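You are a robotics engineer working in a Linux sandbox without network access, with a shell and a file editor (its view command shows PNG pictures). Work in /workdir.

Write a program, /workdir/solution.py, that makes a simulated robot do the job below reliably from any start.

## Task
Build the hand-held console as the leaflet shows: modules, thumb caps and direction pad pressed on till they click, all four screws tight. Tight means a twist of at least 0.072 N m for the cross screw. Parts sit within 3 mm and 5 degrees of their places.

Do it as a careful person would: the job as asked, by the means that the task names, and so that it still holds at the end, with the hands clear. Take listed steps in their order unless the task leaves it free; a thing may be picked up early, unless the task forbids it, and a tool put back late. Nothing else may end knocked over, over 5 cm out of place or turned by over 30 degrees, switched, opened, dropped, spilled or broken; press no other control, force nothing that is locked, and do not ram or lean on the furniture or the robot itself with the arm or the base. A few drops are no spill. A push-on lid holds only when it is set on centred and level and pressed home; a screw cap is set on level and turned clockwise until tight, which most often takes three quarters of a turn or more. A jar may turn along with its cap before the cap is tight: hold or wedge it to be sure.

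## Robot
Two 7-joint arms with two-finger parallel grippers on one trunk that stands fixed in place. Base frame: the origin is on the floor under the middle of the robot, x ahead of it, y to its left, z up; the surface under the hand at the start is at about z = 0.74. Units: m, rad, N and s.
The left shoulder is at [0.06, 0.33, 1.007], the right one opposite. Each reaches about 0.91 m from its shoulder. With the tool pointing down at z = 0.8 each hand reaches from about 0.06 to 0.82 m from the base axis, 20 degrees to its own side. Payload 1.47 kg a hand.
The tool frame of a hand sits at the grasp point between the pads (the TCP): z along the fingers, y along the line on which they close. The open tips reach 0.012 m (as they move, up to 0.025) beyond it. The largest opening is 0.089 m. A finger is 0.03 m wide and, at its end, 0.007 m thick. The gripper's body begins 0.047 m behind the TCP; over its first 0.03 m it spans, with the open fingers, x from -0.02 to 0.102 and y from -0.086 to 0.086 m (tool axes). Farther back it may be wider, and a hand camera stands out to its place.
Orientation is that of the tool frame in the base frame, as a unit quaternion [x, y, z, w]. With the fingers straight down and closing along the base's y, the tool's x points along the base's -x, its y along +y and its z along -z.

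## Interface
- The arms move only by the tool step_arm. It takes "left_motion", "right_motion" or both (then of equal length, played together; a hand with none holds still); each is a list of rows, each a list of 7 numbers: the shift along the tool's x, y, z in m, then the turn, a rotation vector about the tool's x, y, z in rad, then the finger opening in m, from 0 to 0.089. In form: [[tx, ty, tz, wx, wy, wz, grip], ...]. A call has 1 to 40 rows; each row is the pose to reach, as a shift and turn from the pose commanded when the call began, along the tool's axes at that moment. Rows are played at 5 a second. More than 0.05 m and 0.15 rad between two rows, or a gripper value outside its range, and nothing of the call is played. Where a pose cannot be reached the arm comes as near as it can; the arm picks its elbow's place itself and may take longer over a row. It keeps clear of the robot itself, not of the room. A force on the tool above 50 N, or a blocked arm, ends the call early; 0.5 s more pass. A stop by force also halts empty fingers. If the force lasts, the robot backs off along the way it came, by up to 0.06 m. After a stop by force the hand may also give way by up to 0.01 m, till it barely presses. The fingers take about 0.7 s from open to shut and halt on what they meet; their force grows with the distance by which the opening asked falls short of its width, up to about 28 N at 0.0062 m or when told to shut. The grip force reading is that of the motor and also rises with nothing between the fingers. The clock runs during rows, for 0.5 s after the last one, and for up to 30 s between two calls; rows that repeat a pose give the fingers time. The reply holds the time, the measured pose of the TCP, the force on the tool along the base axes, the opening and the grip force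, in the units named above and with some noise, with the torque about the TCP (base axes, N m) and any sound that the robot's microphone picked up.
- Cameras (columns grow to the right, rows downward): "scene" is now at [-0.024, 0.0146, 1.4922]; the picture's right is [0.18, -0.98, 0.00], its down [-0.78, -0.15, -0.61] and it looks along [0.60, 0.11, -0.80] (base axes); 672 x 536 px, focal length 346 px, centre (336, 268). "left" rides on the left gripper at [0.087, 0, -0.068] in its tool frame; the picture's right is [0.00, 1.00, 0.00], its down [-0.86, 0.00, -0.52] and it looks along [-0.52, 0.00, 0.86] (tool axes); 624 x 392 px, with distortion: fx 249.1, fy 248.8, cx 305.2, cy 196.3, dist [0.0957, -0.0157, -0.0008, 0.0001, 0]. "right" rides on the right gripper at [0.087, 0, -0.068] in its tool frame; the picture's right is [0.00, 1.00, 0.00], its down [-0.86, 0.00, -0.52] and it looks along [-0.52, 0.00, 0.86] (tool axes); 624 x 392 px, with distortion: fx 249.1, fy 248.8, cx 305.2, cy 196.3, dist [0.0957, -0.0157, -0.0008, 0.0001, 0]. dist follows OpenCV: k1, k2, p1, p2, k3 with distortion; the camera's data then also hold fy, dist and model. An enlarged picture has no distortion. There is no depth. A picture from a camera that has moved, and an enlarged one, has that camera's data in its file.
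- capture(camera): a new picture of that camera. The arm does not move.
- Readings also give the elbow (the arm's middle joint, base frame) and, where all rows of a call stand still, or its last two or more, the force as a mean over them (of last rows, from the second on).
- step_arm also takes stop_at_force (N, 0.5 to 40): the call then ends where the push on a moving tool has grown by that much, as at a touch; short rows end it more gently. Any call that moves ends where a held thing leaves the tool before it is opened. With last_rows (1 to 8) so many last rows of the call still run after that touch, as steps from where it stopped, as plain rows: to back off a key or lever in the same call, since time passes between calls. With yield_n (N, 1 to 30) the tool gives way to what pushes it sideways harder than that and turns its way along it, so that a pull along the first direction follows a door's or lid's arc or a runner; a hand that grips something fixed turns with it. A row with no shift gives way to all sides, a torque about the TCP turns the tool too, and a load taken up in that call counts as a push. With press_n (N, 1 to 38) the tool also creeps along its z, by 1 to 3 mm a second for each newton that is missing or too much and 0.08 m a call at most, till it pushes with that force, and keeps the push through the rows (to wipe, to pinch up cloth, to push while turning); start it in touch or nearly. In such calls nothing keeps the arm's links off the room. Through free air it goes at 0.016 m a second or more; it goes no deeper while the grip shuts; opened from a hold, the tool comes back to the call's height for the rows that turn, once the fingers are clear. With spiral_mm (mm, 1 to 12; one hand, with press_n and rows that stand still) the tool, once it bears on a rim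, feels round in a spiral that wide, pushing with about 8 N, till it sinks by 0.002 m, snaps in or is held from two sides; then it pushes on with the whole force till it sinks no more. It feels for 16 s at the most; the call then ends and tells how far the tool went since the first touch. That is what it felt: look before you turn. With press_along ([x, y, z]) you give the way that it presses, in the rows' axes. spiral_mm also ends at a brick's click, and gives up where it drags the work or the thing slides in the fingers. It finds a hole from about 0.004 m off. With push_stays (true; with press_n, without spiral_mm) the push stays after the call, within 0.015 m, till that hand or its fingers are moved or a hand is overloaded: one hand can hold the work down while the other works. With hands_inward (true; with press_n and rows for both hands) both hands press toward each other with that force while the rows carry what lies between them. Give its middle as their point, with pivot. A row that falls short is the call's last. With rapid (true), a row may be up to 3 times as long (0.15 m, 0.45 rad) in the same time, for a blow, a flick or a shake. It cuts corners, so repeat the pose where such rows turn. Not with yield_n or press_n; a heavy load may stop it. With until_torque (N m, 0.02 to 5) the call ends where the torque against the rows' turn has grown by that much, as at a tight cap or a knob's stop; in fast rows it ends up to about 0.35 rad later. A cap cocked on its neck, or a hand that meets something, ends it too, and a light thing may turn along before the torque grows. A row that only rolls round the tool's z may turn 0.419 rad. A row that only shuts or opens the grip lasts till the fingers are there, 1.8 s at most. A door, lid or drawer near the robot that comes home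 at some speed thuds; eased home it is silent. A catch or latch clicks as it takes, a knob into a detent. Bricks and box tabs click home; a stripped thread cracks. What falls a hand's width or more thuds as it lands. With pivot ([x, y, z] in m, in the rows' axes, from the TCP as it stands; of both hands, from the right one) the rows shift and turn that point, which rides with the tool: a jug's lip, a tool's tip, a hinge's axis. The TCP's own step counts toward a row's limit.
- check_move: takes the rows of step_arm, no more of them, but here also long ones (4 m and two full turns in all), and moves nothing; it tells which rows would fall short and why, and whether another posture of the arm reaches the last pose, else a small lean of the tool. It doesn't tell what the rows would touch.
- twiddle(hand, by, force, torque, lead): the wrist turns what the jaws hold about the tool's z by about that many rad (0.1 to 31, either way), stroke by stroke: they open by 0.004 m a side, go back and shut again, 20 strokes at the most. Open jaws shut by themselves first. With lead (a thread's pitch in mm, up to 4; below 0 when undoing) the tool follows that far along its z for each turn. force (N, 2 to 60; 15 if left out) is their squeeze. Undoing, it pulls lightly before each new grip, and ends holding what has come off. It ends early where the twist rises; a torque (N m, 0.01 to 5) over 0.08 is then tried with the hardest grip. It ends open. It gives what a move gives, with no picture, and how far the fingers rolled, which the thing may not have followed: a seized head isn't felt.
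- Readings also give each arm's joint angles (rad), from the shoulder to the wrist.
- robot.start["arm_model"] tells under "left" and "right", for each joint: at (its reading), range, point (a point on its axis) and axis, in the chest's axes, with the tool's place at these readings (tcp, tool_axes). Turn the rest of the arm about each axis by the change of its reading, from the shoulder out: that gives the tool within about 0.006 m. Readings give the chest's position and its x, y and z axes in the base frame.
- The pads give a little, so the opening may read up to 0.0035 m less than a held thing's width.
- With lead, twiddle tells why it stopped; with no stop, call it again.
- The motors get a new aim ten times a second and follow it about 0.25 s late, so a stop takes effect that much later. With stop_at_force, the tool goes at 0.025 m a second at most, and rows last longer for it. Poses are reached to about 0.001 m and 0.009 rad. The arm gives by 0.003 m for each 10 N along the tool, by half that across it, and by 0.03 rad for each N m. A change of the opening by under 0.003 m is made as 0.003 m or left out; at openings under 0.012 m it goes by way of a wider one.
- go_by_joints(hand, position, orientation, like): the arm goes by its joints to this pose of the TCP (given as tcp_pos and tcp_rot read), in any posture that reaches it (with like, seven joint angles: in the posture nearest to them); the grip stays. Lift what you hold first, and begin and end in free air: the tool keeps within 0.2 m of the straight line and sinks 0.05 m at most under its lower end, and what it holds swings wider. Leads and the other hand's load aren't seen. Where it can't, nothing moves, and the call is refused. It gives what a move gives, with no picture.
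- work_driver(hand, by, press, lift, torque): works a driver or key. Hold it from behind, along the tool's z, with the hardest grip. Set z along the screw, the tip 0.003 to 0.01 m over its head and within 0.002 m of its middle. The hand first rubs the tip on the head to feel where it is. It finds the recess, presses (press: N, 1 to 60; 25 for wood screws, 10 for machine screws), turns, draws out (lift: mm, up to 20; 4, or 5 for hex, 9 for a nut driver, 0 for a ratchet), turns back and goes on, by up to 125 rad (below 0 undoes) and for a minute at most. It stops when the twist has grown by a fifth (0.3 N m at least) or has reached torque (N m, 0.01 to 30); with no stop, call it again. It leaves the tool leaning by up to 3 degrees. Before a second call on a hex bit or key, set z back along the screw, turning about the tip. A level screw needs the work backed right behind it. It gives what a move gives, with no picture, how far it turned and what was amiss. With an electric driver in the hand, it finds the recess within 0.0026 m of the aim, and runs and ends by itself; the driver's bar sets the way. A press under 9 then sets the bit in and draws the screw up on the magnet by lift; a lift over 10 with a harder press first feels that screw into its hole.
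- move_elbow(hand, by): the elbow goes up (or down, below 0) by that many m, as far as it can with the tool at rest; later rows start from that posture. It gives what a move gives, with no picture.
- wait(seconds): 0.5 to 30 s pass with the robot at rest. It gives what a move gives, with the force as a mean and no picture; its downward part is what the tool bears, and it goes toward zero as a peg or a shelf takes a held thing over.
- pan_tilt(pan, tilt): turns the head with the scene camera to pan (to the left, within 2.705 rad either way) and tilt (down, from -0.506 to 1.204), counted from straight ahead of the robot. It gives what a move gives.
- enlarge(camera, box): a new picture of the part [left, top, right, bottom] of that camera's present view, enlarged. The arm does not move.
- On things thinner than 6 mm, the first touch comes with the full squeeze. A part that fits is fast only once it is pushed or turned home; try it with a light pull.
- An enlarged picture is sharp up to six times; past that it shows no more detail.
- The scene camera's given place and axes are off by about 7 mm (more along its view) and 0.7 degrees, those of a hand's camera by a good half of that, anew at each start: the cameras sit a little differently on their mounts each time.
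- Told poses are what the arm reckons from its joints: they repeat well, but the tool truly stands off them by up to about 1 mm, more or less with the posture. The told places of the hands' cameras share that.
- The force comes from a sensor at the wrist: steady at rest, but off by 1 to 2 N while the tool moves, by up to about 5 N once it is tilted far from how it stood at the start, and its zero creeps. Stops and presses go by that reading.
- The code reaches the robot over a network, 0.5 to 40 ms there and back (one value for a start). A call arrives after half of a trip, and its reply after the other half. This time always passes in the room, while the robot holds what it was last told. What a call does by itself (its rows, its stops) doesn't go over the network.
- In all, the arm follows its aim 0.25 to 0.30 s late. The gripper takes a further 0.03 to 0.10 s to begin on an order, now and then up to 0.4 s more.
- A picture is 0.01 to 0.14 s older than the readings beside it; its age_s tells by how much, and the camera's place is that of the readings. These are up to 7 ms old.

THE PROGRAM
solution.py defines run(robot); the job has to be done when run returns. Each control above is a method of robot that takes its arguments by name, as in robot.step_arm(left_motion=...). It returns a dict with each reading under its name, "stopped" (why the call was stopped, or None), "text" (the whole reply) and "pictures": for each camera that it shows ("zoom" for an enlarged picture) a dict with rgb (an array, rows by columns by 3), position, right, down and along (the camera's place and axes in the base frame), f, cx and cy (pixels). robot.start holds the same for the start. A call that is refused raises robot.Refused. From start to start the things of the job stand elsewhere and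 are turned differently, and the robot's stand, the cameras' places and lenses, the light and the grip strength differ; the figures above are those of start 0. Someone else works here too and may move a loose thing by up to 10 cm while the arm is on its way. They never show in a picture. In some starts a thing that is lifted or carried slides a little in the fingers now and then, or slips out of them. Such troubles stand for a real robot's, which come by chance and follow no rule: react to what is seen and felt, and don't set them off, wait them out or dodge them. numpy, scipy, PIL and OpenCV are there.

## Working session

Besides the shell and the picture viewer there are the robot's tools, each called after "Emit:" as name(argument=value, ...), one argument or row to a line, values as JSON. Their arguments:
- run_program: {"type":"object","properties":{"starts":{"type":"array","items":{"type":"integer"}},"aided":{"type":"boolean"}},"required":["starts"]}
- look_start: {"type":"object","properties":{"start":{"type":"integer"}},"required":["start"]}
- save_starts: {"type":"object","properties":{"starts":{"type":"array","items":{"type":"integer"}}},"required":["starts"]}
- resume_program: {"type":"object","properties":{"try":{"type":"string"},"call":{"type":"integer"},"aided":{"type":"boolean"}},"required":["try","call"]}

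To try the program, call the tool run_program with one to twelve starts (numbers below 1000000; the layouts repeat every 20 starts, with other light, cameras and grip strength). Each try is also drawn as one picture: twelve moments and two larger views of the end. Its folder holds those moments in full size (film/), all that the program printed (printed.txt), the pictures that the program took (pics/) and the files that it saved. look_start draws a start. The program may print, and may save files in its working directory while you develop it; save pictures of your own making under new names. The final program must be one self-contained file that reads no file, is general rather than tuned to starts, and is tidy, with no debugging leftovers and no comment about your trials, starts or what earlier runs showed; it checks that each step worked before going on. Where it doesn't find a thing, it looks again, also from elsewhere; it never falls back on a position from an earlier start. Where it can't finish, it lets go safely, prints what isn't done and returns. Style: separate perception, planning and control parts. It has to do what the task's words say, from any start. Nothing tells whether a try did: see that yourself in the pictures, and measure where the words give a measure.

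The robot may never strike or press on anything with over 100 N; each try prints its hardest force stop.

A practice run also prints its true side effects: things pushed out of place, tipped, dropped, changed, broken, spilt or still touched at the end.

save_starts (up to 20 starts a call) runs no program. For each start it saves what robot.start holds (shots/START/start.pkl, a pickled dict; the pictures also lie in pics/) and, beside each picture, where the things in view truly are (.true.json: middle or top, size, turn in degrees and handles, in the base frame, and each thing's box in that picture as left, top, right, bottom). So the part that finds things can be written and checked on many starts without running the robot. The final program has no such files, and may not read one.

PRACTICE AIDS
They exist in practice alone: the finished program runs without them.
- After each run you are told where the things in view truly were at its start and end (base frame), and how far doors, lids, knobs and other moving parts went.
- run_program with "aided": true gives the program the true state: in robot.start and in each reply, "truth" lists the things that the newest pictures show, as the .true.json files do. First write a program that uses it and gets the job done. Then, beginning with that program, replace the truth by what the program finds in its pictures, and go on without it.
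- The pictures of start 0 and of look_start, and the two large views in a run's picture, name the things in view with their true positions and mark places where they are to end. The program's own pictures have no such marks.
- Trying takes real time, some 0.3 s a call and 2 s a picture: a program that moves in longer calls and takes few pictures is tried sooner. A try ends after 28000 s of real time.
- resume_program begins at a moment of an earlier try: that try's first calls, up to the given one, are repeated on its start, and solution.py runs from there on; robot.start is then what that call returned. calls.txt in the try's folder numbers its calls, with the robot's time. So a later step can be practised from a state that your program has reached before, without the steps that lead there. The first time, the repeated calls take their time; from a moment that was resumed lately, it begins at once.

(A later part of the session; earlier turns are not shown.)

```bash
cd /workdir && cat src/e_planning.py
```

```text
# ======================================================================== planning: arms and grips

DOWN = np.diag([1.0, -1.0, -1.0, 1.0])
CAMERA_LEAN = np.arctan2(0.5175, 0.8557)
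CAMERA = shift(0.087, 0, -0.068) @ turn_y(-CAMERA_LEAN) @ turn_z(np.pi / 2)
WIDE_OPEN, RELEASE = 0.089, 6.5 * MM
SHOULDER_RADIUS, POST_ROOM = 0.165, 0.225
BENCH = 0.74
ABOVE_ALL = BENCH + 0.066
BODY = np.array([(x, y, z) for x in (-0.025, 0.105) for y in (-0.086, 0, 0.086) for z in (-0.047, -0.08)]
                + [(0.125, y, z) for y in (-0.05, 0.05) for z in (-0.06, -0.12)]
                + [(0.056 * np.cos(a), 0.056 * np.sin(a), z) for a in np.arange(12) * np.pi / 6
                   for z in (-0.077, -0.12, -0.18, -0.24, -0.3)])


def finger_points(width):
    """Points on the outside of both fingers, in the tool frame."""
    half, tip = width / 2, finger_reach(width)
    ends = [(x, y, 0.0 if abs(x) < 0.014 else -0.002) for x in np.linspace(-0.015, 0.015, 11) for y in (0, 0.0035, 0.007)]
    backs = [(x, 0.0145, z) for x in np.linspace(-0.0095, 0.0095, 5) for z in (-0.009, -0.02)]
    return np.array([(x, side * (half + y), tip + z) for x, y, z in ends + backs for side in (-1, 1)])


def corners_of(shape):
    return np.array(list(itertools.product((-0.5, 0.5), (-0.5, 0.5), (0, 1)))) * shape.size


def equivalents(shape, pose, steps=12):
    """The poses in which the part looks the same."""
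    period = shape.period or 2 * np.pi / steps
    return [pose @ turn_z(k * period) for k in range(int(round(2 * np.pi / period)))]


class Kinematics:
    """One arm's joints, from the model that the robot gives."""

    def __init__(self, model, chest):
        self.axes = unit(model["axis"]) @ chest[:3, :3].T
        self.points = apply(chest, model["point"])
        self.at = np.array(model["at"])
        self.low, self.high = np.array(model["range"]).T
        self.tool = chest @ frame(Rotation.from_matrix(np.array(model["tool_axes"]).T).as_matrix(), model["tcp"])
        self.shoulder = self.points[0]
        self.posts = np.array([self.shoulder, self.shoulder * [1, -1, 1], self.shoulder * [-1, 0, 1]])[:, :2]
        self.barred = []

    def forward(self, joints):
        """The tool's pose, and a point on each joint's axis with that axis."""
        rot, pos = np.eye(3), np.zeros(3)
        points, axes = np.empty((7, 3)), np.empty((7, 3))
        for k, (point, axis, angle) in enumerate(zip(self.points, self.axes, joints - self.at)):
            points[k], axes[k] = rot @ point + pos, rot @ axis
            rot = rot @ rotation(axis, angle)
            pos = points[k] - rot @ point
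        return frame(rot, pos) @ self.tool, points, axes

    def seed(self, pose):
        wrist = pose[:3, 3] - 0.247 * pose[:3, 2] - self.shoulder
        joints = np.array([np.sign(self.axes[0, 2]) * np.arctan2(wrist[1], wrist[0]), 0.3, 0, 1.5, 0, 1.3, 0])
        tool, _, axes = self.forward(joints)
        rest = tool[:3, :3].T @ pose[:3, :3]
        joints[6] = np.arctan2(rest[1, 0] - rest[0, 1], rest[0, 0] + rest[1, 1]) * np.sign(axes[6] @ tool[:3, 2])
        return joints

    def solve(self, pose, seed=None):
        """Joint angles for the pose, with the elbow up; None where there are none."""
        if np.linalg.norm(pose[:3, 3] - 0.2 * pose[:3, 2] - self.shoulder) > 0.79:
            return None
        joints = self.seed(pose) if seed is None else np.array(seed, float)
        for _ in range(50):
            tool, points, axes = self.forward(joints)
            miss = np.r_[pose[:3, 3] - tool[:3, 3], 0.3 * Rotation.from_matrix(pose[:3, :3] @ tool[:3, :3].T).as_rotvec(),
                         -0.004 * joints[2]]
            jacobian = np.vstack([np.cross(axes, tool[:3, 3] - points).T, 0.3 * axes.T, 0.004 * np.eye(7)[2]])
            change = np.linalg.solve(jacobian.T @ jacobian + 1e-5 * np.eye(7), jacobian.T @ miss)
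            joints = wrap(joints + change * min(1.0, 0.4 / max(np.abs(change).max(), 1e-9)))
            joints[3] = np.clip(joints[3] % (2 * np.pi), 0.45, 3.3) if joints[3] < -2 else max(joints[3], 0.45)
            if np.abs(change).max() < 1e-3:
                break
        within = np.all((joints > self.low + 0.03) & (joints < self.high - 0.03))
        return joints if within and np.linalg.norm(miss[:6]) < 1 * MM else None

    def strain(self, pose):
        """How awkward the pose is for the arm; infinite where it should not be tried."""
        joints = self.solve(pose)
        if joints is None:
            return np.inf
        room = np.minimum(joints - self.low, self.high - joints)
        points = self.forward(joints)[1]
        wrist = np.r_[points[[4, 6]], apply(pose, [(0, 0, -0.07)])]
        off_posts = np.linalg.norm(wrist[:, None, :2] - self.posts, axis=2).min()
        if joints[3] < 0.6 or room.min() < 0.1 or points[3:6, 2].min() < BENCH + 0.13 or off_posts < POST_ROOM:
            return np.inf
        refusals = sum(apart(pose, other) < 0.12 and pose[:3, 2] @ other[:3, 2] > 0.85 for other in self.barred)
        return float(3 * np.clip(0.5 - room, 0, None).sum() + 3 * max(0.0, 1.0 - joints[3])
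                     + 2 * max(0.0, 0.35 - abs(joints[5])) + 0.1 * abs(joints[6]) + 0.1 * abs(joints[4])
                     + 30 * max(0.0, POST_ROOM + 0.05 - off_posts) + 3 * refusals)

    def route(self, start, goal, depth=3):
        """Postures between which joint motion keeps the tool near the straight line."""
        middle = self.forward((start + goal) / 2)[0]
        straight = (self.forward(start)[0][:3, 3] + self.forward(goal)[0][:3, 3]) / 2
        away = middle[:3, 3] - straight
        if depth and (np.linalg.norm(away) > 0.06 or away[2] < -0.008):
            via = self.solve(frame(middle[:3, :3], straight), (start + goal) / 2)
            if via is not None:
                return self.route(start, via, depth - 1) + self.route(via, goal, depth - 1)
        return [goal]


class Room:
    """What the hands have to keep off: the bench and the leaflet at its back."""

    def __init__(self):
        self.foot, self.half_width = flat(0.78, 0.1, BENCH, 0), 2.0

    def gaps(self, points):
        """How far the points are in front of the leaflet's face, or beside it."""
        local = apply(inverse(self.foot @ turn_y(LEAFLET_LEAN)), points)
        return np.maximum(-local[..., 0], np.abs(local[..., 1]) - self.half_width)

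    def gap(self, points):
        return float(self.gaps(points).min())

    def crowding(self, tool, width):
        """By how much the gripper at this pose comes nearer to the leaflet than it should; infinite on the bench."""
        body = apply(tool, BODY)
        if body[:, 2].min() < BENCH + 0.031:
            return np.inf
        return max(0.0, 0.008 - self.gap(body), 0.003 - self.gap(apply(tool, finger_points(width))))

    def admits(self, tool, width):
        return self.crowding(tool, width) == 0


class Grip:
    """A way to take a part: where the finger tips are in the part's frame, and how far apart.

    At a yaw of zero the fingers close along the part's y. A lean turns the tool about that line, a roll across it.
    `edge` is how far from the middle of the fingers' ends the part is taken, `axle` the height of a lying round part.
    In a `bearing` grip the fingers' ends are set on the part.
    """

    def __init__(self, x, y, tips, yaw, width, play=12, edge=0, lean=0.0, roll=0.0, axle=None, risk=0.0, bearing=False):
        self.tips, self.width, self.bearing = tips * MM, width * MM, bearing
        self.opening = min(WIDE_OPEN, self.width + play * MM)
        self.slant = float(np.hypot(lean, roll))
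        self.cost = risk + 2 * self.slant
        tool = (flat(x * MM, y * MM, 0, yaw) @ DOWN @ turn_y(lean) @ turn_x(roll)
                @ shift(-edge * MM, 0, -finger_reach(self.width)))
        lack = self.tips - apply(tool, np.r_[finger_points(self.width), finger_points(self.opening)])[:, 2].min()
        aside = 0.0 if axle is None else (axle * MM - lack) * np.tan(roll)
        self.tool = shift(z=lack) @ turn_z(yaw) @ shift(y=aside) @ turn_z(-yaw) @ tool

    def footprint(self):
        """Points of the part's frame that the fingers sweep or lean over, with a margin."""
        ys = np.linspace(self.width / 2, self.opening / 2 + 0.0095, 12)
        return apply(self.tool, [(x, side * y, finger_reach(self.width) - back) for x in np.linspace(-0.017, 0.017, 24)
                                 for y in ys for side in (-1, 1) for back in (0, 0, 0.012)])


def either_way(x, y, tips, yaw, width, play=12, leans=(0,), edge=9, risk=0.0):
    """A grip with the camera on one side or the other. A leaning one takes the part near the lower finger corner."""
    return [Grip(x, y, tips, yaw + turn, width, play, -edge * np.sign(lean), lean, risk=risk)
            for turn in (0, np.pi) for lean in leans]


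def looking_at(point, distance, yaw, slant=0.0):
    """The tool's pose at which the camera has the point a little above the middle of its picture.

    Without a slant the camera is right over the point; with one it stands off to the tool's x.
    """
    rot = turn_z(yaw) @ DOWN @ turn_y(CAMERA_LEAN - 0.17 - slant)
    sight = (rot @ CAMERA)[:3, :3] @ [0, -np.sin(0.17), np.cos(0.17)]
    return frame(rot[:3, :3], np.asarray(point) - distance * sight - rot[:3, :3] @ CAMERA[:3, 3])


def spread_out(poses, count):
    """Some of the poses, as differently turned as can be."""
    turns = Rotation.from_matrix([pose[:3, :3] for pose in poses])
    axes = np.array([pose[:3, 2] for pose in poses])
    nearest, chosen = np.full(len(poses), np.inf), [0]
    while len(chosen) < min(count, len(poses)):
        last = chosen[-1]
        other = (turns * turns[last].inv()).magnitude() + np.linalg.norm(axes - axes[last], axis=1)
        nearest = np.minimum(nearest, other)
        chosen.append(int(np.argmax(nearest)))
    return [poses[k] for k in chosen]


def free_places(survey, room, size, margin, yaws):
    """Level poses at which a thing of this size stands on bare bench, with the room left round each."""
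    places = np.stack(np.meshgrid(np.arange(0.28, 0.68, 0.008), np.arange(-0.3, 0.45, 0.008)), axis=-1).reshape(-1, 2)
    radius = min(size[1] / 2, 0.014)
    xs, ys = (np.linspace(radius - s / 2, s / 2 - radius, int(s / 0.012) + 1) for s in size[:2])
    spots = np.array([(x, y, 0) for x in xs for y in ys])
    for yaw in yaws:
        spare = room[survey.plan.cells(places[:, None] + apply(turn_z(yaw), spots)[:, :2])].min(axis=1) - radius
        yield yaw, places[spare > margin], spare[spare > margin]


def relay_places(survey, shape, pose, shoulders):
    """Free places for a part that both hands reach, the best first."""
    room = survey.room(without=[(shape, pose)])
    found = []
    for yaw, places, spare in free_places(survey, room, shape.size, 0.012, np.radians(np.arange(0, 180, 30))):
        reach = np.linalg.norm(places[:, None] - np.array(shoulders)[:, :2], axis=2)
        cost = (10 * np.clip(np.maximum(reach - 0.58, 0.36 - reach), 0, None).sum(axis=1)
                + 30 * np.clip(0.045 - spare, 0, None) + 0.5 * np.linalg.norm(places - pose[:2, 3], axis=1)
                + 20 * np.clip(survey.front_edge() + 0.06 + shape.radius / 2 - places[:, 0], 0, None))
        if len(places):
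            found += [(cost.min(), flat(*places[np.argmin(cost)], survey.height, yaw + turn)) for turn in (0, np.pi)]
    return sorted(found, key=lambda entry: entry[0])


def work_spot(survey, seen_at, shoulders):
    """Where the back shell is best built on: within reach of the nearer hand for sure, and of both if possible."""
    room = survey.room(without=[(BACK, seen_at)])
    near, far = sorted(shoulders, key=lambda shoulder: np.linalg.norm(shoulder - seen_at[:3, 3]))
    best = np.inf, seen_at
    here = [(yaw_of(seen_at), seen_at[None, :2, 3], np.array([0.03]))]
    options = free_places(survey, room, BACK.size, 0.012, yaw_of(seen_at) + np.radians(np.arange(-90, 90, 10)))
    for moved, (yaw, places, spare) in enumerate(itertools.chain(here, options)):
        if not len(places):
            continue
        corners, ends = (places[:, None] + apply(turn_z(yaw), points)[:, :2]
                         for points in (corners_of(BACK)[::2], [(-0.086, 0, 0), (0.086, 0, 0)]))
        first, second = np.linalg.norm(corners - near[:2], axis=2), np.linalg.norm(ends - far[:2], axis=2)
        cost = (40 * np.clip(np.maximum(first - 0.68, 0.29 - first), 0, None).max(axis=1)
                + np.clip(15 * np.maximum(second - 0.65, 0.33 - second).max(axis=1), 0, 0.9) + 0.5 * second.max(axis=1)
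                + 20 * np.clip(survey.front_edge() + 0.05 - corners[..., 0].min(axis=1), 0, None)
                + 30 * np.clip(0.032 - spare, 0, None) + 0.05 * abs(wrap(yaw - yaw_of(seen_at))) + 0.1 * bool(moved))
        if cost.min() < best[0]:
            best = cost.min(), flat(*places[np.argmin(cost)], seen_at[2, 3], yaw)
    return best[1]

# ======================================================================== planning: the steps of the leaflet

QUARTER = np.pi / 2
LEANS = (0, 0.3, -0.3, 0.6, -0.6)


class Step:
    """One part and its seat in the console.

    `guide` is the fitted part that the seat belongs to, `entry` the height over the seat at which the part
    first meets it, and `slack` the height up to which a part that has come to rest counts as gone in. A part that
    clicks home has a `crown`, the point on its top where it may be pressed, and the `forces` that it takes while
    it is held. A `snug` one has to be felt into its sockets.
    """

    def __init__(self, shape, seat, guide, grips, entry, slack=2.0, crown=None, forces=(), snug=False):
        self.shape, self.seat, self.guide, self.grips = shape, shift(*np.array(seat) * MM), guide, grips
        self.entry, self.slack, self.forces, self.snug = entry * MM, slack * MM, forces, snug
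        self.crown = None if crown is None else np.array(crown) * MM

    def seats(self):
        """The poses in the console that the part may be brought to."""
        return [seat @ inverse(self.shape.own) for seat in equivalents(self.shape.body, self.seat, 24)]


def two_ways(tips, along_y, along_x, **slants):
    return either_way(0, 0, tips, 0, along_y, **slants) + either_way(0, 0, tips, QUARTER, along_x, **slants)


def screw_grips(leans, turns=(0,), skews=(0,)):
    """Grips on a lying screw's head, near a finger corner. Fingers that come askew turn the screw as they close."""
    grips = []
    for turn, skew, lean in itertools.product(turns, skews, leans):
        tips, edge = (-0.2, 3 / np.tan(2 * lean) - 14.5 * np.sign(lean)) if lean else (0.9, -11.5)
        grips += [Grip(0, 0, tips, turn + skew, 9, 10 - 16 * abs(roll) + 4 * abs(skew), edge, lean, roll, 4.7, 2 * abs(skew))
                  for roll in ((0,) if skew else (0, 0.12, -0.12))]
    return grips


BY_THE_FINS = [Grip(0, 0, 7.6, yaw, 20, bearing=True) for yaw in (0, np.pi)]
BY_THE_CAPACITORS = [Grip(0, 3, 7.6, yaw, 6.9, bearing=True) for yaw in (0, np.pi)]
INNER_STEPS = [
    *(Step(SPEAKER, (x, -31, 3), BACK, [Grip(0, 0, 3.8, 0, 28)], 4) for x in (-57.5, 57.5)),
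    Step(BATTERY, (0, 7, 3), BACK, two_ways(3.8, 36, 60), 4),
    Step(BOARD, (0, 4, 13), BACK, either_way(86, -16, 15, QUARTER, 28.6), 7),
    Step(AMPLIFIER, (33.15, 4, 15.8), BOARD, BY_THE_CAPACITORS, 6, 3.5, (0, 0, 14.4), (18, 26, 34), True),
    Step(PROCESSOR, (-23.75, 4, 15.8), BOARD, BY_THE_FINS, 6, 3.5, (0, 0, 14.6), (18, 26, 34), True),
    Step(SCREEN, (0, 4, 31.5), BOARD, either_way(0, 0, 1, 0, 58), 5),
    Step(FRONT, (0, 0, 14), BACK, either_way(0, -39, 21.5, 0, 32, 16), 26, 4.5),
]
SCREW_STEPS = [Step(LYING_SCREW, (x, y, 48.2), FRONT, screw_grips([0]), 3.3, 1.3) for x, y in SCREW_HOLES]
OUTER_STEPS = [
    Step(PAD, (-86, -12, 35.3), FRONT, [Grip(0, 0, 9, 0, 27)], 7, 3.5, (0, 0, 14), (10, 19)),
    *(Step(CAP, (x, 23, 36), FRONT, [Grip(0, 0, 10.5, 0, 19)], 9, 4, (0, 0, 15), (6, 11)) for x in (-86, 86)),
]
LOOSE_GRIPS = {
    BACK: either_way(0, -53.5, 4.5, 0, 3, 20) + either_way(0, 53.5, 4.5, 0, 3, 14),
    SPEAKER: [Grip(0, 0, 1.5, 0, 28, edge=-9 * np.sign(lean), lean=lean) for lean in LEANS],
    BATTERY: two_ways(1.5, 36, 60, leans=LEANS),
    BOARD: [grip for yaw in (QUARTER, QUARTER - 0.7, QUARTER + 0.7)
            for grip in either_way(86, -16, 15, yaw, 28.6, leans=LEANS, edge=4)]
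    + [grip for x, y in SCREEN_POSTS for yaw in (0, QUARTER)
       for grip in either_way(x, y, 10.5, yaw, 9, leans=LEANS, risk=1.0)],
    AMPLIFIER: two_ways(1.5, 34, 24, leans=LEANS),
    PROCESSOR: two_ways(1.5, 40, 40, leans=LEANS),
    SCREEN: either_way(0, 0, 1, 0, 58, leans=LEANS, edge=13),
    FRONT: either_way(0, -39, 12, 0, 32, 16, leans=LEANS) + either_way(0, 43, 12, 0, 24, 16, leans=LEANS),
    PAD: [Grip(0, 0, 6, 0, 27, edge=-9 * np.sign(lean), lean=lean) for lean in LEANS],
    CAP: [Grip(0, 0, 6, 0, 19, edge=-9 * np.sign(lean), lean=lean) for lean in LEANS],
    LYING_SCREW: screw_grips(LEANS + (0.8, -0.8), (0, np.pi), (0, 0.45, -0.45, 0.85, -0.85)),
    LYING_DRIVER: [Grip(15, 0, 2 - 3 * abs(roll), 0, 27, 12 - 10 * abs(roll), roll=roll, axle=12.3)
                   for roll in (0, 0.15, -0.15, 0.27, -0.27, 0.38, -0.38)],
}
PLATE = 42 * MM
FROM_BEHIND = shift(z=74.5 * MM) @ turn_x(np.pi)
HANDLE_WIDTH, SHANK_WIDTH = 32 * MM, 6 * MM


def tip_of(load):
    """The held screwdriver's tip in the tool frame."""
    return apply(load.hold @ LYING_DRIVER.own, (0, 0, DRIVER_TIP))


class Console:
    """Where the console stands and what has been fitted so far."""

    def __init__(self):
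        self.pose = None
        self.fitted = []

    def blockers(self, but=None):
        return [(shape.solids, self.pose @ seat) for shape, seat in self.fitted if shape is not but]

    def seat_of(self, part):
        return next(seat for shape, seat in self.fitted if shape is part)

    def pose_of(self, part):
        return self.pose @ self.seat_of(part)

    def gap(self, points):
        """How far the points are from the console and from all that stands out of it."""
        outline = np.array([box(0, 0, 0.24, 0.11, 0, 0.051)])
        return np.inf if self.pose is None else clearance(points, outline, self.pose)

    def beneath(self, pose, margin=0.0):
        """Whether the console stands under this place, or within the margin of it."""
        return self.gap([(*pose[:2, 3], BENCH + 0.025)]) < margin

    def holds(self, part, pose):
        """Whether such a part has been fitted about there."""
        return any(shape is part.body and apart(self.pose @ seat, pose) < 0.012 for shape, seat in self.fitted)

    def remove(self, step):
        self.fitted = [(shape, seat) for shape, seat in self.fitted if not np.allclose(seat, step.seat)]

    def top_shell(self):
        return FRONT if any(shape is FRONT for shape, _ in self.fitted) else BACK

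    def correct(self, part, seen_at):
        self.pose = seen_at @ inverse(self.seat_of(part))


class Way:
    """A way to move a part: by which hand and grip, from which of its like poses, to where and at what cost."""

    def __init__(self, cost=np.inf, hand=None, grip=None, start=None, goal=None):
        self.cost, self.hand, self.grip, self.start, self.goal = cost, hand, grip, start, goal


def cheapest(ways):
    return min(ways, key=lambda way: way.cost, default=Way())


class Planner:
    """Chooses hands, grips and places to look from."""

    def __init__(self, hands, room, console):
        self.hands, self.room, self.console = hands, room, console
        self.failed_grasps = []

    def viewpoint(self, point, distance, hands):
        """A hand and a pose from which its camera looks down on the point."""
        ways = []
        for hand in hands:
            outward = np.arctan2(*(point - hand.arm.shoulder)[1::-1])
            far = 3 * np.linalg.norm(point - hand.arm.shoulder) + 0.2 * hand.parked
            for turn, slant in itertools.product((0, -0.7, 0.7, -1.5, 1.5, 3), (0, -0.3, 0.3, -0.6)):
                pose = hand.raised(looking_at(point, distance, outward + turn, slant))
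                if self.room.admits(pose, WIDE_OPEN):
                    ways.append(Way(hand.arm.strain(pose) + far + 2 * abs(slant) + 0.05 * abs(turn), hand, goal=pose))
                    if ways[-1].cost < far + 0.25:
                        break
        return cheapest(ways)

    def calibration_poses(self, hand, pose):
        """Poses from which the hand's camera sees a shell from many sides."""
        poses = [hand.raised(looking_at(apply(pose, (x, 0, 0)), distance, yaw, slant))
                 for x, distance, slant in ((0, 0.2, 0), (0.04, 0.21, 0.37), (-0.04, 0.21, 0.37), (0, 0.24, -0.35))
                 for yaw in np.radians([0, 45, -45, 90, -90, 135, -135, 180])]
        poses = [p for p in poses if self.room.admits(p, WIDE_OPEN) and hand.arm.strain(p) < 1.5]
        return sorted(spread_out(poses, 7), key=lambda p: hand.arm.solve(p)[6]) if poses else []

    def first_within_reach(self, hand, poses):
        """The first of the poses that the hand can take over the things on the bench, or else the last."""
        poses = [hand.raised(pose) for pose in poses]
        return next((p for p in poses if self.room.admits(p, hand.opening) and hand.arm.strain(p) < 3), poses[-1])

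    def tool_cost(self, hand, tool, grip):
        crowding = max(self.room.crowding(tool, grip.opening), 0.006 - self.console.gap(apply(tool, BODY)))
        cost = np.inf if crowding > 0.008 else hand.arm.strain(tool)
        return cost if np.isinf(cost) else 600 * crowding + max(cost, hand.arm.strain(shift(z=0.07) @ tool))

    def cramp(self, tool, opening):
        """The cost of fingers that come too near to the parts of the console."""
        fingers = apply(tool, finger_points(opening)) + 1.5 * MM * UP
        if self.console.gap(fingers) > 2 * MM:
            return 0.0
        return 1000 * max(0.0, 2 * MM - min(clearance(fingers, *blocker) for blocker in self.console.blockers()))

    def pick_cost(self, hand, pose, grip, clutter):
        tool = pose @ grip.tool
        cost = self.tool_cost(hand, tool, grip) + grip.cost
        if np.isfinite(cost):
            cost += self.cramp(tool, grip.opening)
        if clutter is not None and pose[2, 3] + grip.tips < BENCH + 0.02:
            cost += 200 * max(0.0, clutter.share(apply(pose, grip.footprint())) - 0.004)
        alike = [apart(tool, failed) < 0.015 and abs(tool[:3, 1] @ failed[:3, 1]) > 0.9 for failed in self.failed_grasps]
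        return cost + 2 * sum(alike)

    def seat_cost(self, hand, seat, grip):
        return self.tool_cost(hand, seat @ grip.tool, grip) + self.cramp(seat @ grip.tool, grip.width + RELEASE)

    def bench_cost(self, hand, place, grip):
        return self.tool_cost(hand, place @ grip.tool, grip)

    def choose(self, found, goals, grips, cost_there, hands=None):
        """The cheapest way from where the part lies to one of the goals, which come with a cost each."""
        ways = []
        for hand, grip in itertools.product(hands or self.hands, grips):
            here = cheapest(Way(self.pick_cost(hand, pose, grip, found.clutter), start=pose)
                            for pose in equivalents(found.shape, found.pose))
            if here.cost < cheapest(ways).cost:
                there = cheapest(Way(cost + cost_there(hand, goal, grip), goal=goal) for cost, goal in goals)
                ways.append(Way(here.cost + there.cost + 0.1 * hand.parked, hand, grip, here.start, there.goal))
        return cheapest(ways)

    def to_seat(self, step, found):
        seats = [(0, self.console.pose @ seat) for seat in step.seats()]
        return self.choose(found, seats, step.grips, self.seat_cost)

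    def bench_goals(self, shape, pose, survey):
        """Free places for the part that both hands reach, each with a cost."""
        places = relay_places(survey, shape, pose, [hand.arm.shoulder for hand in self.hands])
        if shape.period == 0 and places:
            return [(places[0][0], place) for place in equivalents(shape, places[0][1])]
        return places

    def to_relay(self, step, found, survey):
        """The way to a free place on the bench from which the part is easily fitted."""
        goals = [(cost + self.to_seat(step, Found(found.shape, place)).cost, place)
                 for cost, place in self.bench_goals(found.shape, found.pose, survey)]
        return self.choose(found, [goal for goal in goals if np.isfinite(goal[0])], LOOSE_GRIPS[found.shape],
                           self.bench_cost)

    def aside(self, hand, survey):
        """Where the hand can lay down what it holds."""
        load = hand.load
        way = cheapest(Way(cost + self.bench_cost(hand, place, load.grip), goal=place)
                       for cost, place in self.bench_goals(load.shape, load.source, survey))
        return load.source if np.isinf(way.cost) else way.goal

    def upright(self, hand, point, tip):
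        """The tool's pose, pointing down, that has the tip of what it holds at the point."""
        outward = np.arctan2(*(point - hand.arm.shoulder)[1::-1])
        poses = [flat(*point, outward + turn) @ DOWN @ shift(*-tip) for turn in (0, 0.8, -0.8)]
        return cheapest(Way(hand.arm.strain(pose), goal=pose) for pose in poses)

    def driving_hand(self):
        """The hand that best reaches all four screws with the screwdriver."""
        tip = apply(inverse(FROM_BEHIND), (0, 0, DRIVER_TIP))
        points = [apply(self.console.pose @ step.seat, (0, 0, 0.03)) for step in SCREW_STEPS]
        return cheapest(Way(sum(min(50, self.upright(hand, point, tip).cost) for point in points)
                            - 2 * np.sign(hand.arm.shoulder[1]), hand) for hand in self.hands).hand

    def meeting(self, side_hand, rear_hand, beside):
        """Where the screwdriver is held for the hand that takes it by the neck and the one that takes it from behind."""
        ways = []
        toward = np.sign(rear_hand.arm.shoulder[1])
        for x, y, turn, rise, spin in itertools.product((0.4, 0.48), (-0.07, 0, 0.07), (0, 0.4, -0.4), (0.7, 1.0), (0, 0.5, -0.5)):
            pose = flat(x, y, BENCH + 0.19, toward * QUARTER + turn) @ turn_y(QUARTER - rise) @ turn_z(spin)
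            cost = sum(hand.arm.strain(pose @ tool @ shift(z=-back))
                       for hand, tool in ((side_hand, beside), (rear_hand, FROM_BEHIND)) for back in (0, 0.1))
            ways.append(Way(cost + abs(spin) + abs(turn), goal=pose))
        return cheapest(ways).goal
```

```bash
cd /workdir && cat src/f_control.py
```

```text
# ======================================================================== control

STROKE, MOST_STROKES = 1.5 * np.pi, 12
RUNNING_FORCE, DRIVING_FORCE = 3.5, 7
SNUG_TORQUE, PROOF_TORQUE = 0.06, 0.12


class Setback(Exception):
    """Something did not go as planned; the step may be tried again."""


class Slip(Setback):
    """A part has left the fingers at about this pose."""

    def __init__(self, shape, pose):
        super().__init__(f"the {shape.name} slipped out of the fingers")
        self.shape, self.pose = shape, pose


class Undone(Exception):
    """A part that had been fitted is no longer in its seat."""

    def __init__(self, step):
        super().__init__(f"the {step.shape.name} is no longer in its place")
        self.step = step


class Camera:
    """Takes enlarged pictures of the place that matters."""

    def __init__(self, robot, name, picture):
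        self.robot, self.name = robot, name
        self.focal = float(picture["f"])
        self.centre = np.array([picture["cx"], picture["cy"]])
        self.size = np.array(picture["rgb"].shape[1::-1], float)

    def boxes(self, pose, points, pixel, most):
        """At most so many boxes that cover the points, as near to the wanted pixel size as that allows."""
        local = apply(inverse(pose), points)
        local = local[local[:, 2] > 0.03]
        if not len(local):
            return []
        spots = local[:, :2] / local[:, 2:] * self.focal + self.centre
        low, high = (np.clip(corner, 0, self.size) for corner in (spots.min(axis=0), spots.max(axis=0)))
        zoom = np.clip(np.median(local[:, 2]) / (self.focal * pixel), 1, 6)
        while True:
            side = self.size / zoom
            counts = np.maximum(np.ceil((high - low - 0.05 * side) / (0.95 * side)), 1).astype(int)
            if counts.prod() <= most or zoom == 1:
                break
            zoom = max(1, zoom * 0.95)
        starts = [np.clip(np.linspace(a, b - s, n) if n > 1 else [(a + b - s) / 2], 0, limit - s)
                  for a, b, s, n, limit in zip(low, high, side, counts, self.size)]
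        return [[float(v) for v in (x, y, x + side[0], y + side[1])] for y in starts[1] for x in starts[0]]

    def pictures(self, pose, points, pixel, most):
        return [self.robot.enlarge(camera=self.name, box=box)["pictures"]["zoom"]
                for box in self.boxes(pose, points, pixel, most)]


class Hand:
    """One arm with its gripper and camera. Its pose is reckoned in the same frame as its pictures."""

    def __init__(self, robot, side, room):
        start = robot.start
        self.robot, self.side, self.room = robot, side, room
        self.arm = Kinematics(start["arm_model"][side], frame(np.array(start["chest axes"]).T, start["chest position"]))
        self.camera = Camera(robot, side, start["pictures"][side])
        self.mount, self.calibrated = np.eye(4), False
        self.bias = np.eye(4)
        self.bench = BENCH
        self.parked = False
        self.load = None
        self.snaps = 0
        self.note(start)
        self.opening = self.width
        self.centre, self.moves = self.reading, 1

    def note(self, reply):
        def reading(name):
            return reply[f"{self.side}_{name}"]
        self.reading = frame(Rotation.from_quat(reading("tcp_rot")).as_matrix(), reading("tcp_pos"))
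        self.joints = np.array(reading("joint angles"))
        self.force, self.moment = np.array(reading("force")), np.array(reading("moment"))
        self.width = float(reading("grip_width"))
        self.stopped, self.text = reply.get("stopped"), reply.get("text", "")
        self.snaps += any("snap" in line for line in self.text.splitlines() if line.startswith("heard"))

    def follow(self, expected):
        """Keeps track of where the arm aims. Each move ends a little beside that, by chance, so readings are averaged."""
        miss = untwist(inverse(expected) @ self.reading)
        astray = self.stopped or np.linalg.norm(miss[:3]) > 1.5 * MM or np.linalg.norm(miss[3:]) > 0.02
        self.moves = 1 if astray else min(self.moves + 1, 5)
        self.centre = expected @ twist(miss / self.moves)

    def unbiased(self, told):
        return frame(self.bias[:3, :3] @ told[:3, :3], told[:3, 3] + self.bias[:3, 3])

    @property
    def pose(self):
        return self.unbiased(self.reading)

    @property
    def aim(self):
        return self.unbiased(self.centre)

    def photograph(self, points, pixel=0.15 * MM, most=1):
        pictures = self.camera.pictures(self.pose @ CAMERA @ self.mount, points, pixel, most)
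        views = [View(picture, self.mount) for picture in pictures]
        if not views:
            raise Setback("the place is out of the camera's sight")
        tool = views[0].told @ inverse(CAMERA)
        self.bias = frame(tool[:3, :3] @ self.reading[:3, :3].T, tool[:3, 3] - self.reading[:3, 3])
        for view in views:
            view.covers = [(gripper_solids(self.width), tool)]
        return views

    def outline(self):
        """Points on the gripper and on what it holds, in the tool frame."""
        points = np.r_[BODY, finger_points(max(self.opening, self.width))]
        return points if self.load is None else np.r_[points, apply(self.load.hold, corners_of(self.load.shape))]

    def lowest_point(self):
        """The height of the finger tips, once the hand has come to rest."""
        self.rest()
        return apply(self.pose, finger_points(self.width))[:, 2].min()

    def check_load(self):
        if self.load is not None and (self.width < self.load.width - 3.5 * MM or "left the" in (self.stopped or "")):
            load, self.load = self.load, None
            raise Slip(load.shape, self.pose @ load.hold)

    def play(self, steps, openings=None, **options):
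        """Plays rows, each a shift and turn from the present aim."""
        openings = openings or [self.opening] * len(steps)
        rows = [[*map(float, step), float(opening)] for step, opening in zip(steps, openings)]
        self.parked = False
        self.note(self.robot.step_arm(**{f"{self.side}_motion": rows}, **options))
        if set(options) - {"stop_at_force"}:
            self.centre, self.moves = self.reading, 1
        elif np.any(steps):
            self.follow(self.centre @ twist(steps[-1]))
        self.check_load()

    def rest(self):
        """Stands still for a moment, which gives a steady force reading."""
        self.play([np.zeros(6)] * 2)
        return self.force

    def glide(self, target, pace=0.02, **options):
        """Goes straight to the target, by at most `pace` in a row. Tells whether it came there unstopped."""
        while True:
            way = untwist(inverse(self.aim) @ target)
            count = int(max(1, np.ceil(np.linalg.norm(way[:3]) / pace), np.ceil(np.linalg.norm(way[3:]) / 0.12)))
            self.play([way * (k + 1) / count for k in range(min(count, 40))], **options)
            if self.stopped or count <= 40:
                return not self.stopped

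    def lift(self, height, pace=3 * MM, **options):
        return self.glide(shift(z=height) @ self.aim, pace, **options)

    def back_off(self, distance, pace):
        self.glide(self.aim @ shift(z=-distance), pace)

    def settle(self, target, points=((0, 0, 0.025),), tolerance=0.2 * MM):
        """Corrects the aim until the given points of the tool are over their places.

        The arm does not answer to very small changes, so each correction is made as a little hop.
        """
        for _ in range(4):
            miss = apply(target, points) - apply(self.aim, points)
            if self.moves > 2 and np.linalg.norm(miss * [1, 1, 0.5], axis=1).max() < tolerance:
                break
            over = shift(z=2.6 * MM) @ target
            if np.linalg.norm(untwist(inverse(self.aim) @ over)[3:]) > 0.1:
                self.glide(over)
            self.play([untwist(inverse(self.aim) @ pose) for pose in (over, target)], stop_at_force=6)
            if self.stopped:
                raise Setback("the hand met something")

    def set_fingers(self, opening):
        self.opening = float(np.clip(opening, 0, WIDE_OPEN))
        self.play([np.zeros(6)] * 2)

    def close_on(self, width):
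        """Closes by small steps, so that a light part is not flicked away, and then squeezes."""
        steps = np.arange(self.opening - 3.1 * MM, max(width, 12 * MM), -3.1 * MM)
        self.opening = max(0.0, width - 8 * MM)
        self.play([np.zeros(6)] * (len(steps) + 2), [*steps, self.opening, self.opening])

    def raised(self, pose):
        """The pose, lifted until the fingers and their load pass over everything on the bench."""
        return shift(z=max(0.0, ABOVE_ALL - apply(pose, self.outline())[:, 2].min())) @ pose

    def rise(self):
        above = self.raised(self.aim)
        if above[2, 3] - self.pose[2, 3] > 0.004:
            self.glide(above, 0.015)

    def course(self, goal):
        """Postures that lead to the goal clear of the leaflet and of the things on the bench."""
        points, courses = self.outline(), []
        for back, up in ((0, 0), (0, 0.03), (0.05, 0), (0, 0.07), (0.1, 0), (0.06, 0.07), (0.16, 0.03), (0.12, 0.12)):
            stations = [shift(-back * (pose[0, 3] > 0.5), 0, up) @ pose
                        for pose in (self.pose, goal) if up or (back and pose[0, 3] > 0.5)]
            postures = [self.joints]
            for station in stations + [goal]:
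                joints = self.arm.solve(station)
                postures += [] if joints is None else self.arm.route(postures[-1], joints)
            if joints is None:
                raise Setback("the arm does not reach there")
            swept = [apply(self.arm.forward(a + (b - a) * s)[0], points)
                     for a, b in zip(postures, postures[1:]) for s in np.linspace(0, 1, 9)]
            gaps, heights = [self.room.gap(at) for at in swept], [at[:, 2].min() for at in swept]
            lack = max(min(0.02, gaps[0] - 0.002, gaps[-1] - 0.002) - min(gaps),
                       min(ABOVE_ALL, heights[0], heights[-1]) - 0.009 - min(heights))
            courses.append((lack, postures[1:]))
            if lack < 0:
                break
        return min(courses, key=lambda entry: entry[0])[1]

    def swing(self, goal):
        """Goes by the joints to a pose in free air."""
        postures = self.course(goal)
        self.parked = False
        for joints in postures:
            pose = goal if joints is postures[-1] else self.arm.forward(joints)[0]
            told = frame(self.bias[:3, :3].T @ pose[:3, :3], pose[:3, 3] - self.bias[:3, 3])
            try:
                self.note(self.robot.go_by_joints(hand=self.side, position=told[:3, 3].tolist(), like=joints.tolist(),
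                                                  orientation=Rotation.from_matrix(told[:3, :3]).as_quat().tolist()))
                self.moves = 1
                self.follow(told)
            except self.robot.Refused:
                self.glide(pose, 0.03, stop_at_force=10)
                if np.linalg.norm(self.pose[:3, 3] - pose[:3, 3]) > 0.005:
                    self.arm.barred.append(goal)
                    raise Setback("the arm finds no way there") from None
            self.check_load()
            if self.stopped:
                raise Setback(f"the arm was stopped ({self.stopped})")

    def travel(self, target):
        """Rises, crosses over to the target and comes down to it."""
        self.rise()
        above = self.raised(target)
        way = untwist(inverse(self.pose) @ above)
        if np.linalg.norm(way[:3]) < 0.13 and np.linalg.norm(way[3:]) < 0.4:
            self.glide(above, 0.03)
        else:
            self.swing(above)
        if above[2, 3] - target[2, 3] > 1 * MM and not self.glide(target, 0.01, stop_at_force=5):
            raise Setback("the hand met something on its way down")

    def park(self):
        """Takes the arm out of the other's way and out of the head camera's sight."""
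        if not self.parked:
            side = np.sign(self.arm.shoulder[1])
            place = (0.2, side * 0.68, 1.0) if self.load is None else (0.45, side * 0.6, 0.98)
            self.travel(flat(*place, side * 1.2) @ DOWN)
            self.parked = True

    def feel_down(self, distance, force=3.0, pace=0.6 * MM):
        """Goes down slowly until it touches. Tells whether it did."""
        return not self.lift(-distance, pace, stop_at_force=force)

    def feel_in(self):
        """Feels round in a small spiral until what it holds sinks in, and pushes that on."""
        self.play([np.zeros(6)] * 7, press_n=14, spiral_mm=2.5)

    def tug(self, free):
        """Pulls lightly at what it holds, given the force that this gave in free air. Tells whether it was caught."""
        self.lift(2.2 * MM)
        pull = free[2] - min(self.force[2], self.rest()[2])
        print("tug", pull)
        if pull > 1.8:
            self.lift(-2.2 * MM, 0.6 * MM)
        return pull > 1.8

    def press(self, forces):
        """Pushes along the tool, harder each time until something snaps, and eases off. Tells whether it snapped."""
        snaps = self.snaps
        for force in forces:
            self.play([np.zeros(6)] * 7, press_n=force, yield_n=1)
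            if self.snaps > snaps:
                break
        for lighter in (25, 15, 8, 3, 1):
            if lighter < force:
                self.play([np.zeros(6)] * 5, press_n=lighter, yield_n=1)
        return self.snaps > snaps

    def roll(self, tip, angle, back=0.0, **options):
        """Draws back along the tool, and turns it about the line through the tip of what it holds."""
        count = int(np.ceil(abs(angle) / (0.36 if "rapid" in options else 0.14)))
        turns = np.r_[0, 0, 0, np.linspace(0, angle, count + 1)]
        self.play([np.r_[0, 0, -back, 0, 0, turn] for turn in turns], pivot=tip.tolist(), **options)

    def drive(self, tip, seated):
        """Turns the screw under the screwdriver's tip, stroke by stroke. Tells whether it has become tight.

        The press is light until the tip is near the height `seated`. It gives up where the screw stops sinking.
        """
        sense = np.sign(self.arm.forward(self.joints)[2][6] @ self.pose[:3, 2])
        self.roll(tip, -STROKE / 2 - sense * self.joints[6], rapid=True)
        idle, heights = self.moment, []
        for _ in range(MOST_STROKES):
            force = RUNNING_FORCE if heights and heights[-1] > 2.5 * MM else DRIVING_FORCE
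            self.roll(tip, STROKE, press_n=force, until_torque=SNUG_TORQUE)
            if self.stopped:
                return "torque" in self.stopped and self.bears_twist(tip, idle)
            heights.append(apply(self.pose, tip)[2] - seated)
            stalled = len(heights) > 3 and heights[-1] > heights[-4] - 0.5 * MM
            if stalled or not -7 * MM < heights[-1] < min(heights) + 1.2 * MM:
                break
            self.roll(tip, -STROKE, back=4.5 * MM + 0.6 * MM * force, rapid=True)
        return False

    def bears_twist(self, tip, idle):
        """Turns the pressed screwdriver on by little steps, giving way to what pushes its tip aside.

        Tells whether the screw holds against the proof torque, given the moment that the wrist read in free air.
        """
        relief, twists = np.zeros(3), [0.0]
        for _ in range(16):
            self.play([np.r_[relief, 0, 0, 0.04]] * 4, press_n=DRIVING_FORCE + 1, pivot=tip.tolist())
            twists.append(self.moment[2] - idle[2])
            if np.mean(twists[-2:]) > PROOF_TORQUE:
                print("twists", np.array(twists) * 1e3)
                return True
            relief = np.cross(UP, self.moment - idle) @ self.pose[:3, :3] * [4 * MM, 4 * MM, 0]
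        return False

    def withdraw(self):
        """Draws straight back from what the fingers have let go of, and rises."""
        self.back_off(0.012, 3 * MM)
        self.rise()

    def let_go(self, opening):
        self.load = None
        self.set_fingers(opening)


class Load:
    """A part between the fingers: its pose in the tool frame, the opening that it gives, and how it was taken."""

    def __init__(self, shape, hold, width, grip=None, source=None):
        self.shape, self.hold, self.width, self.grip, self.source = shape, hold, width, grip, source
```

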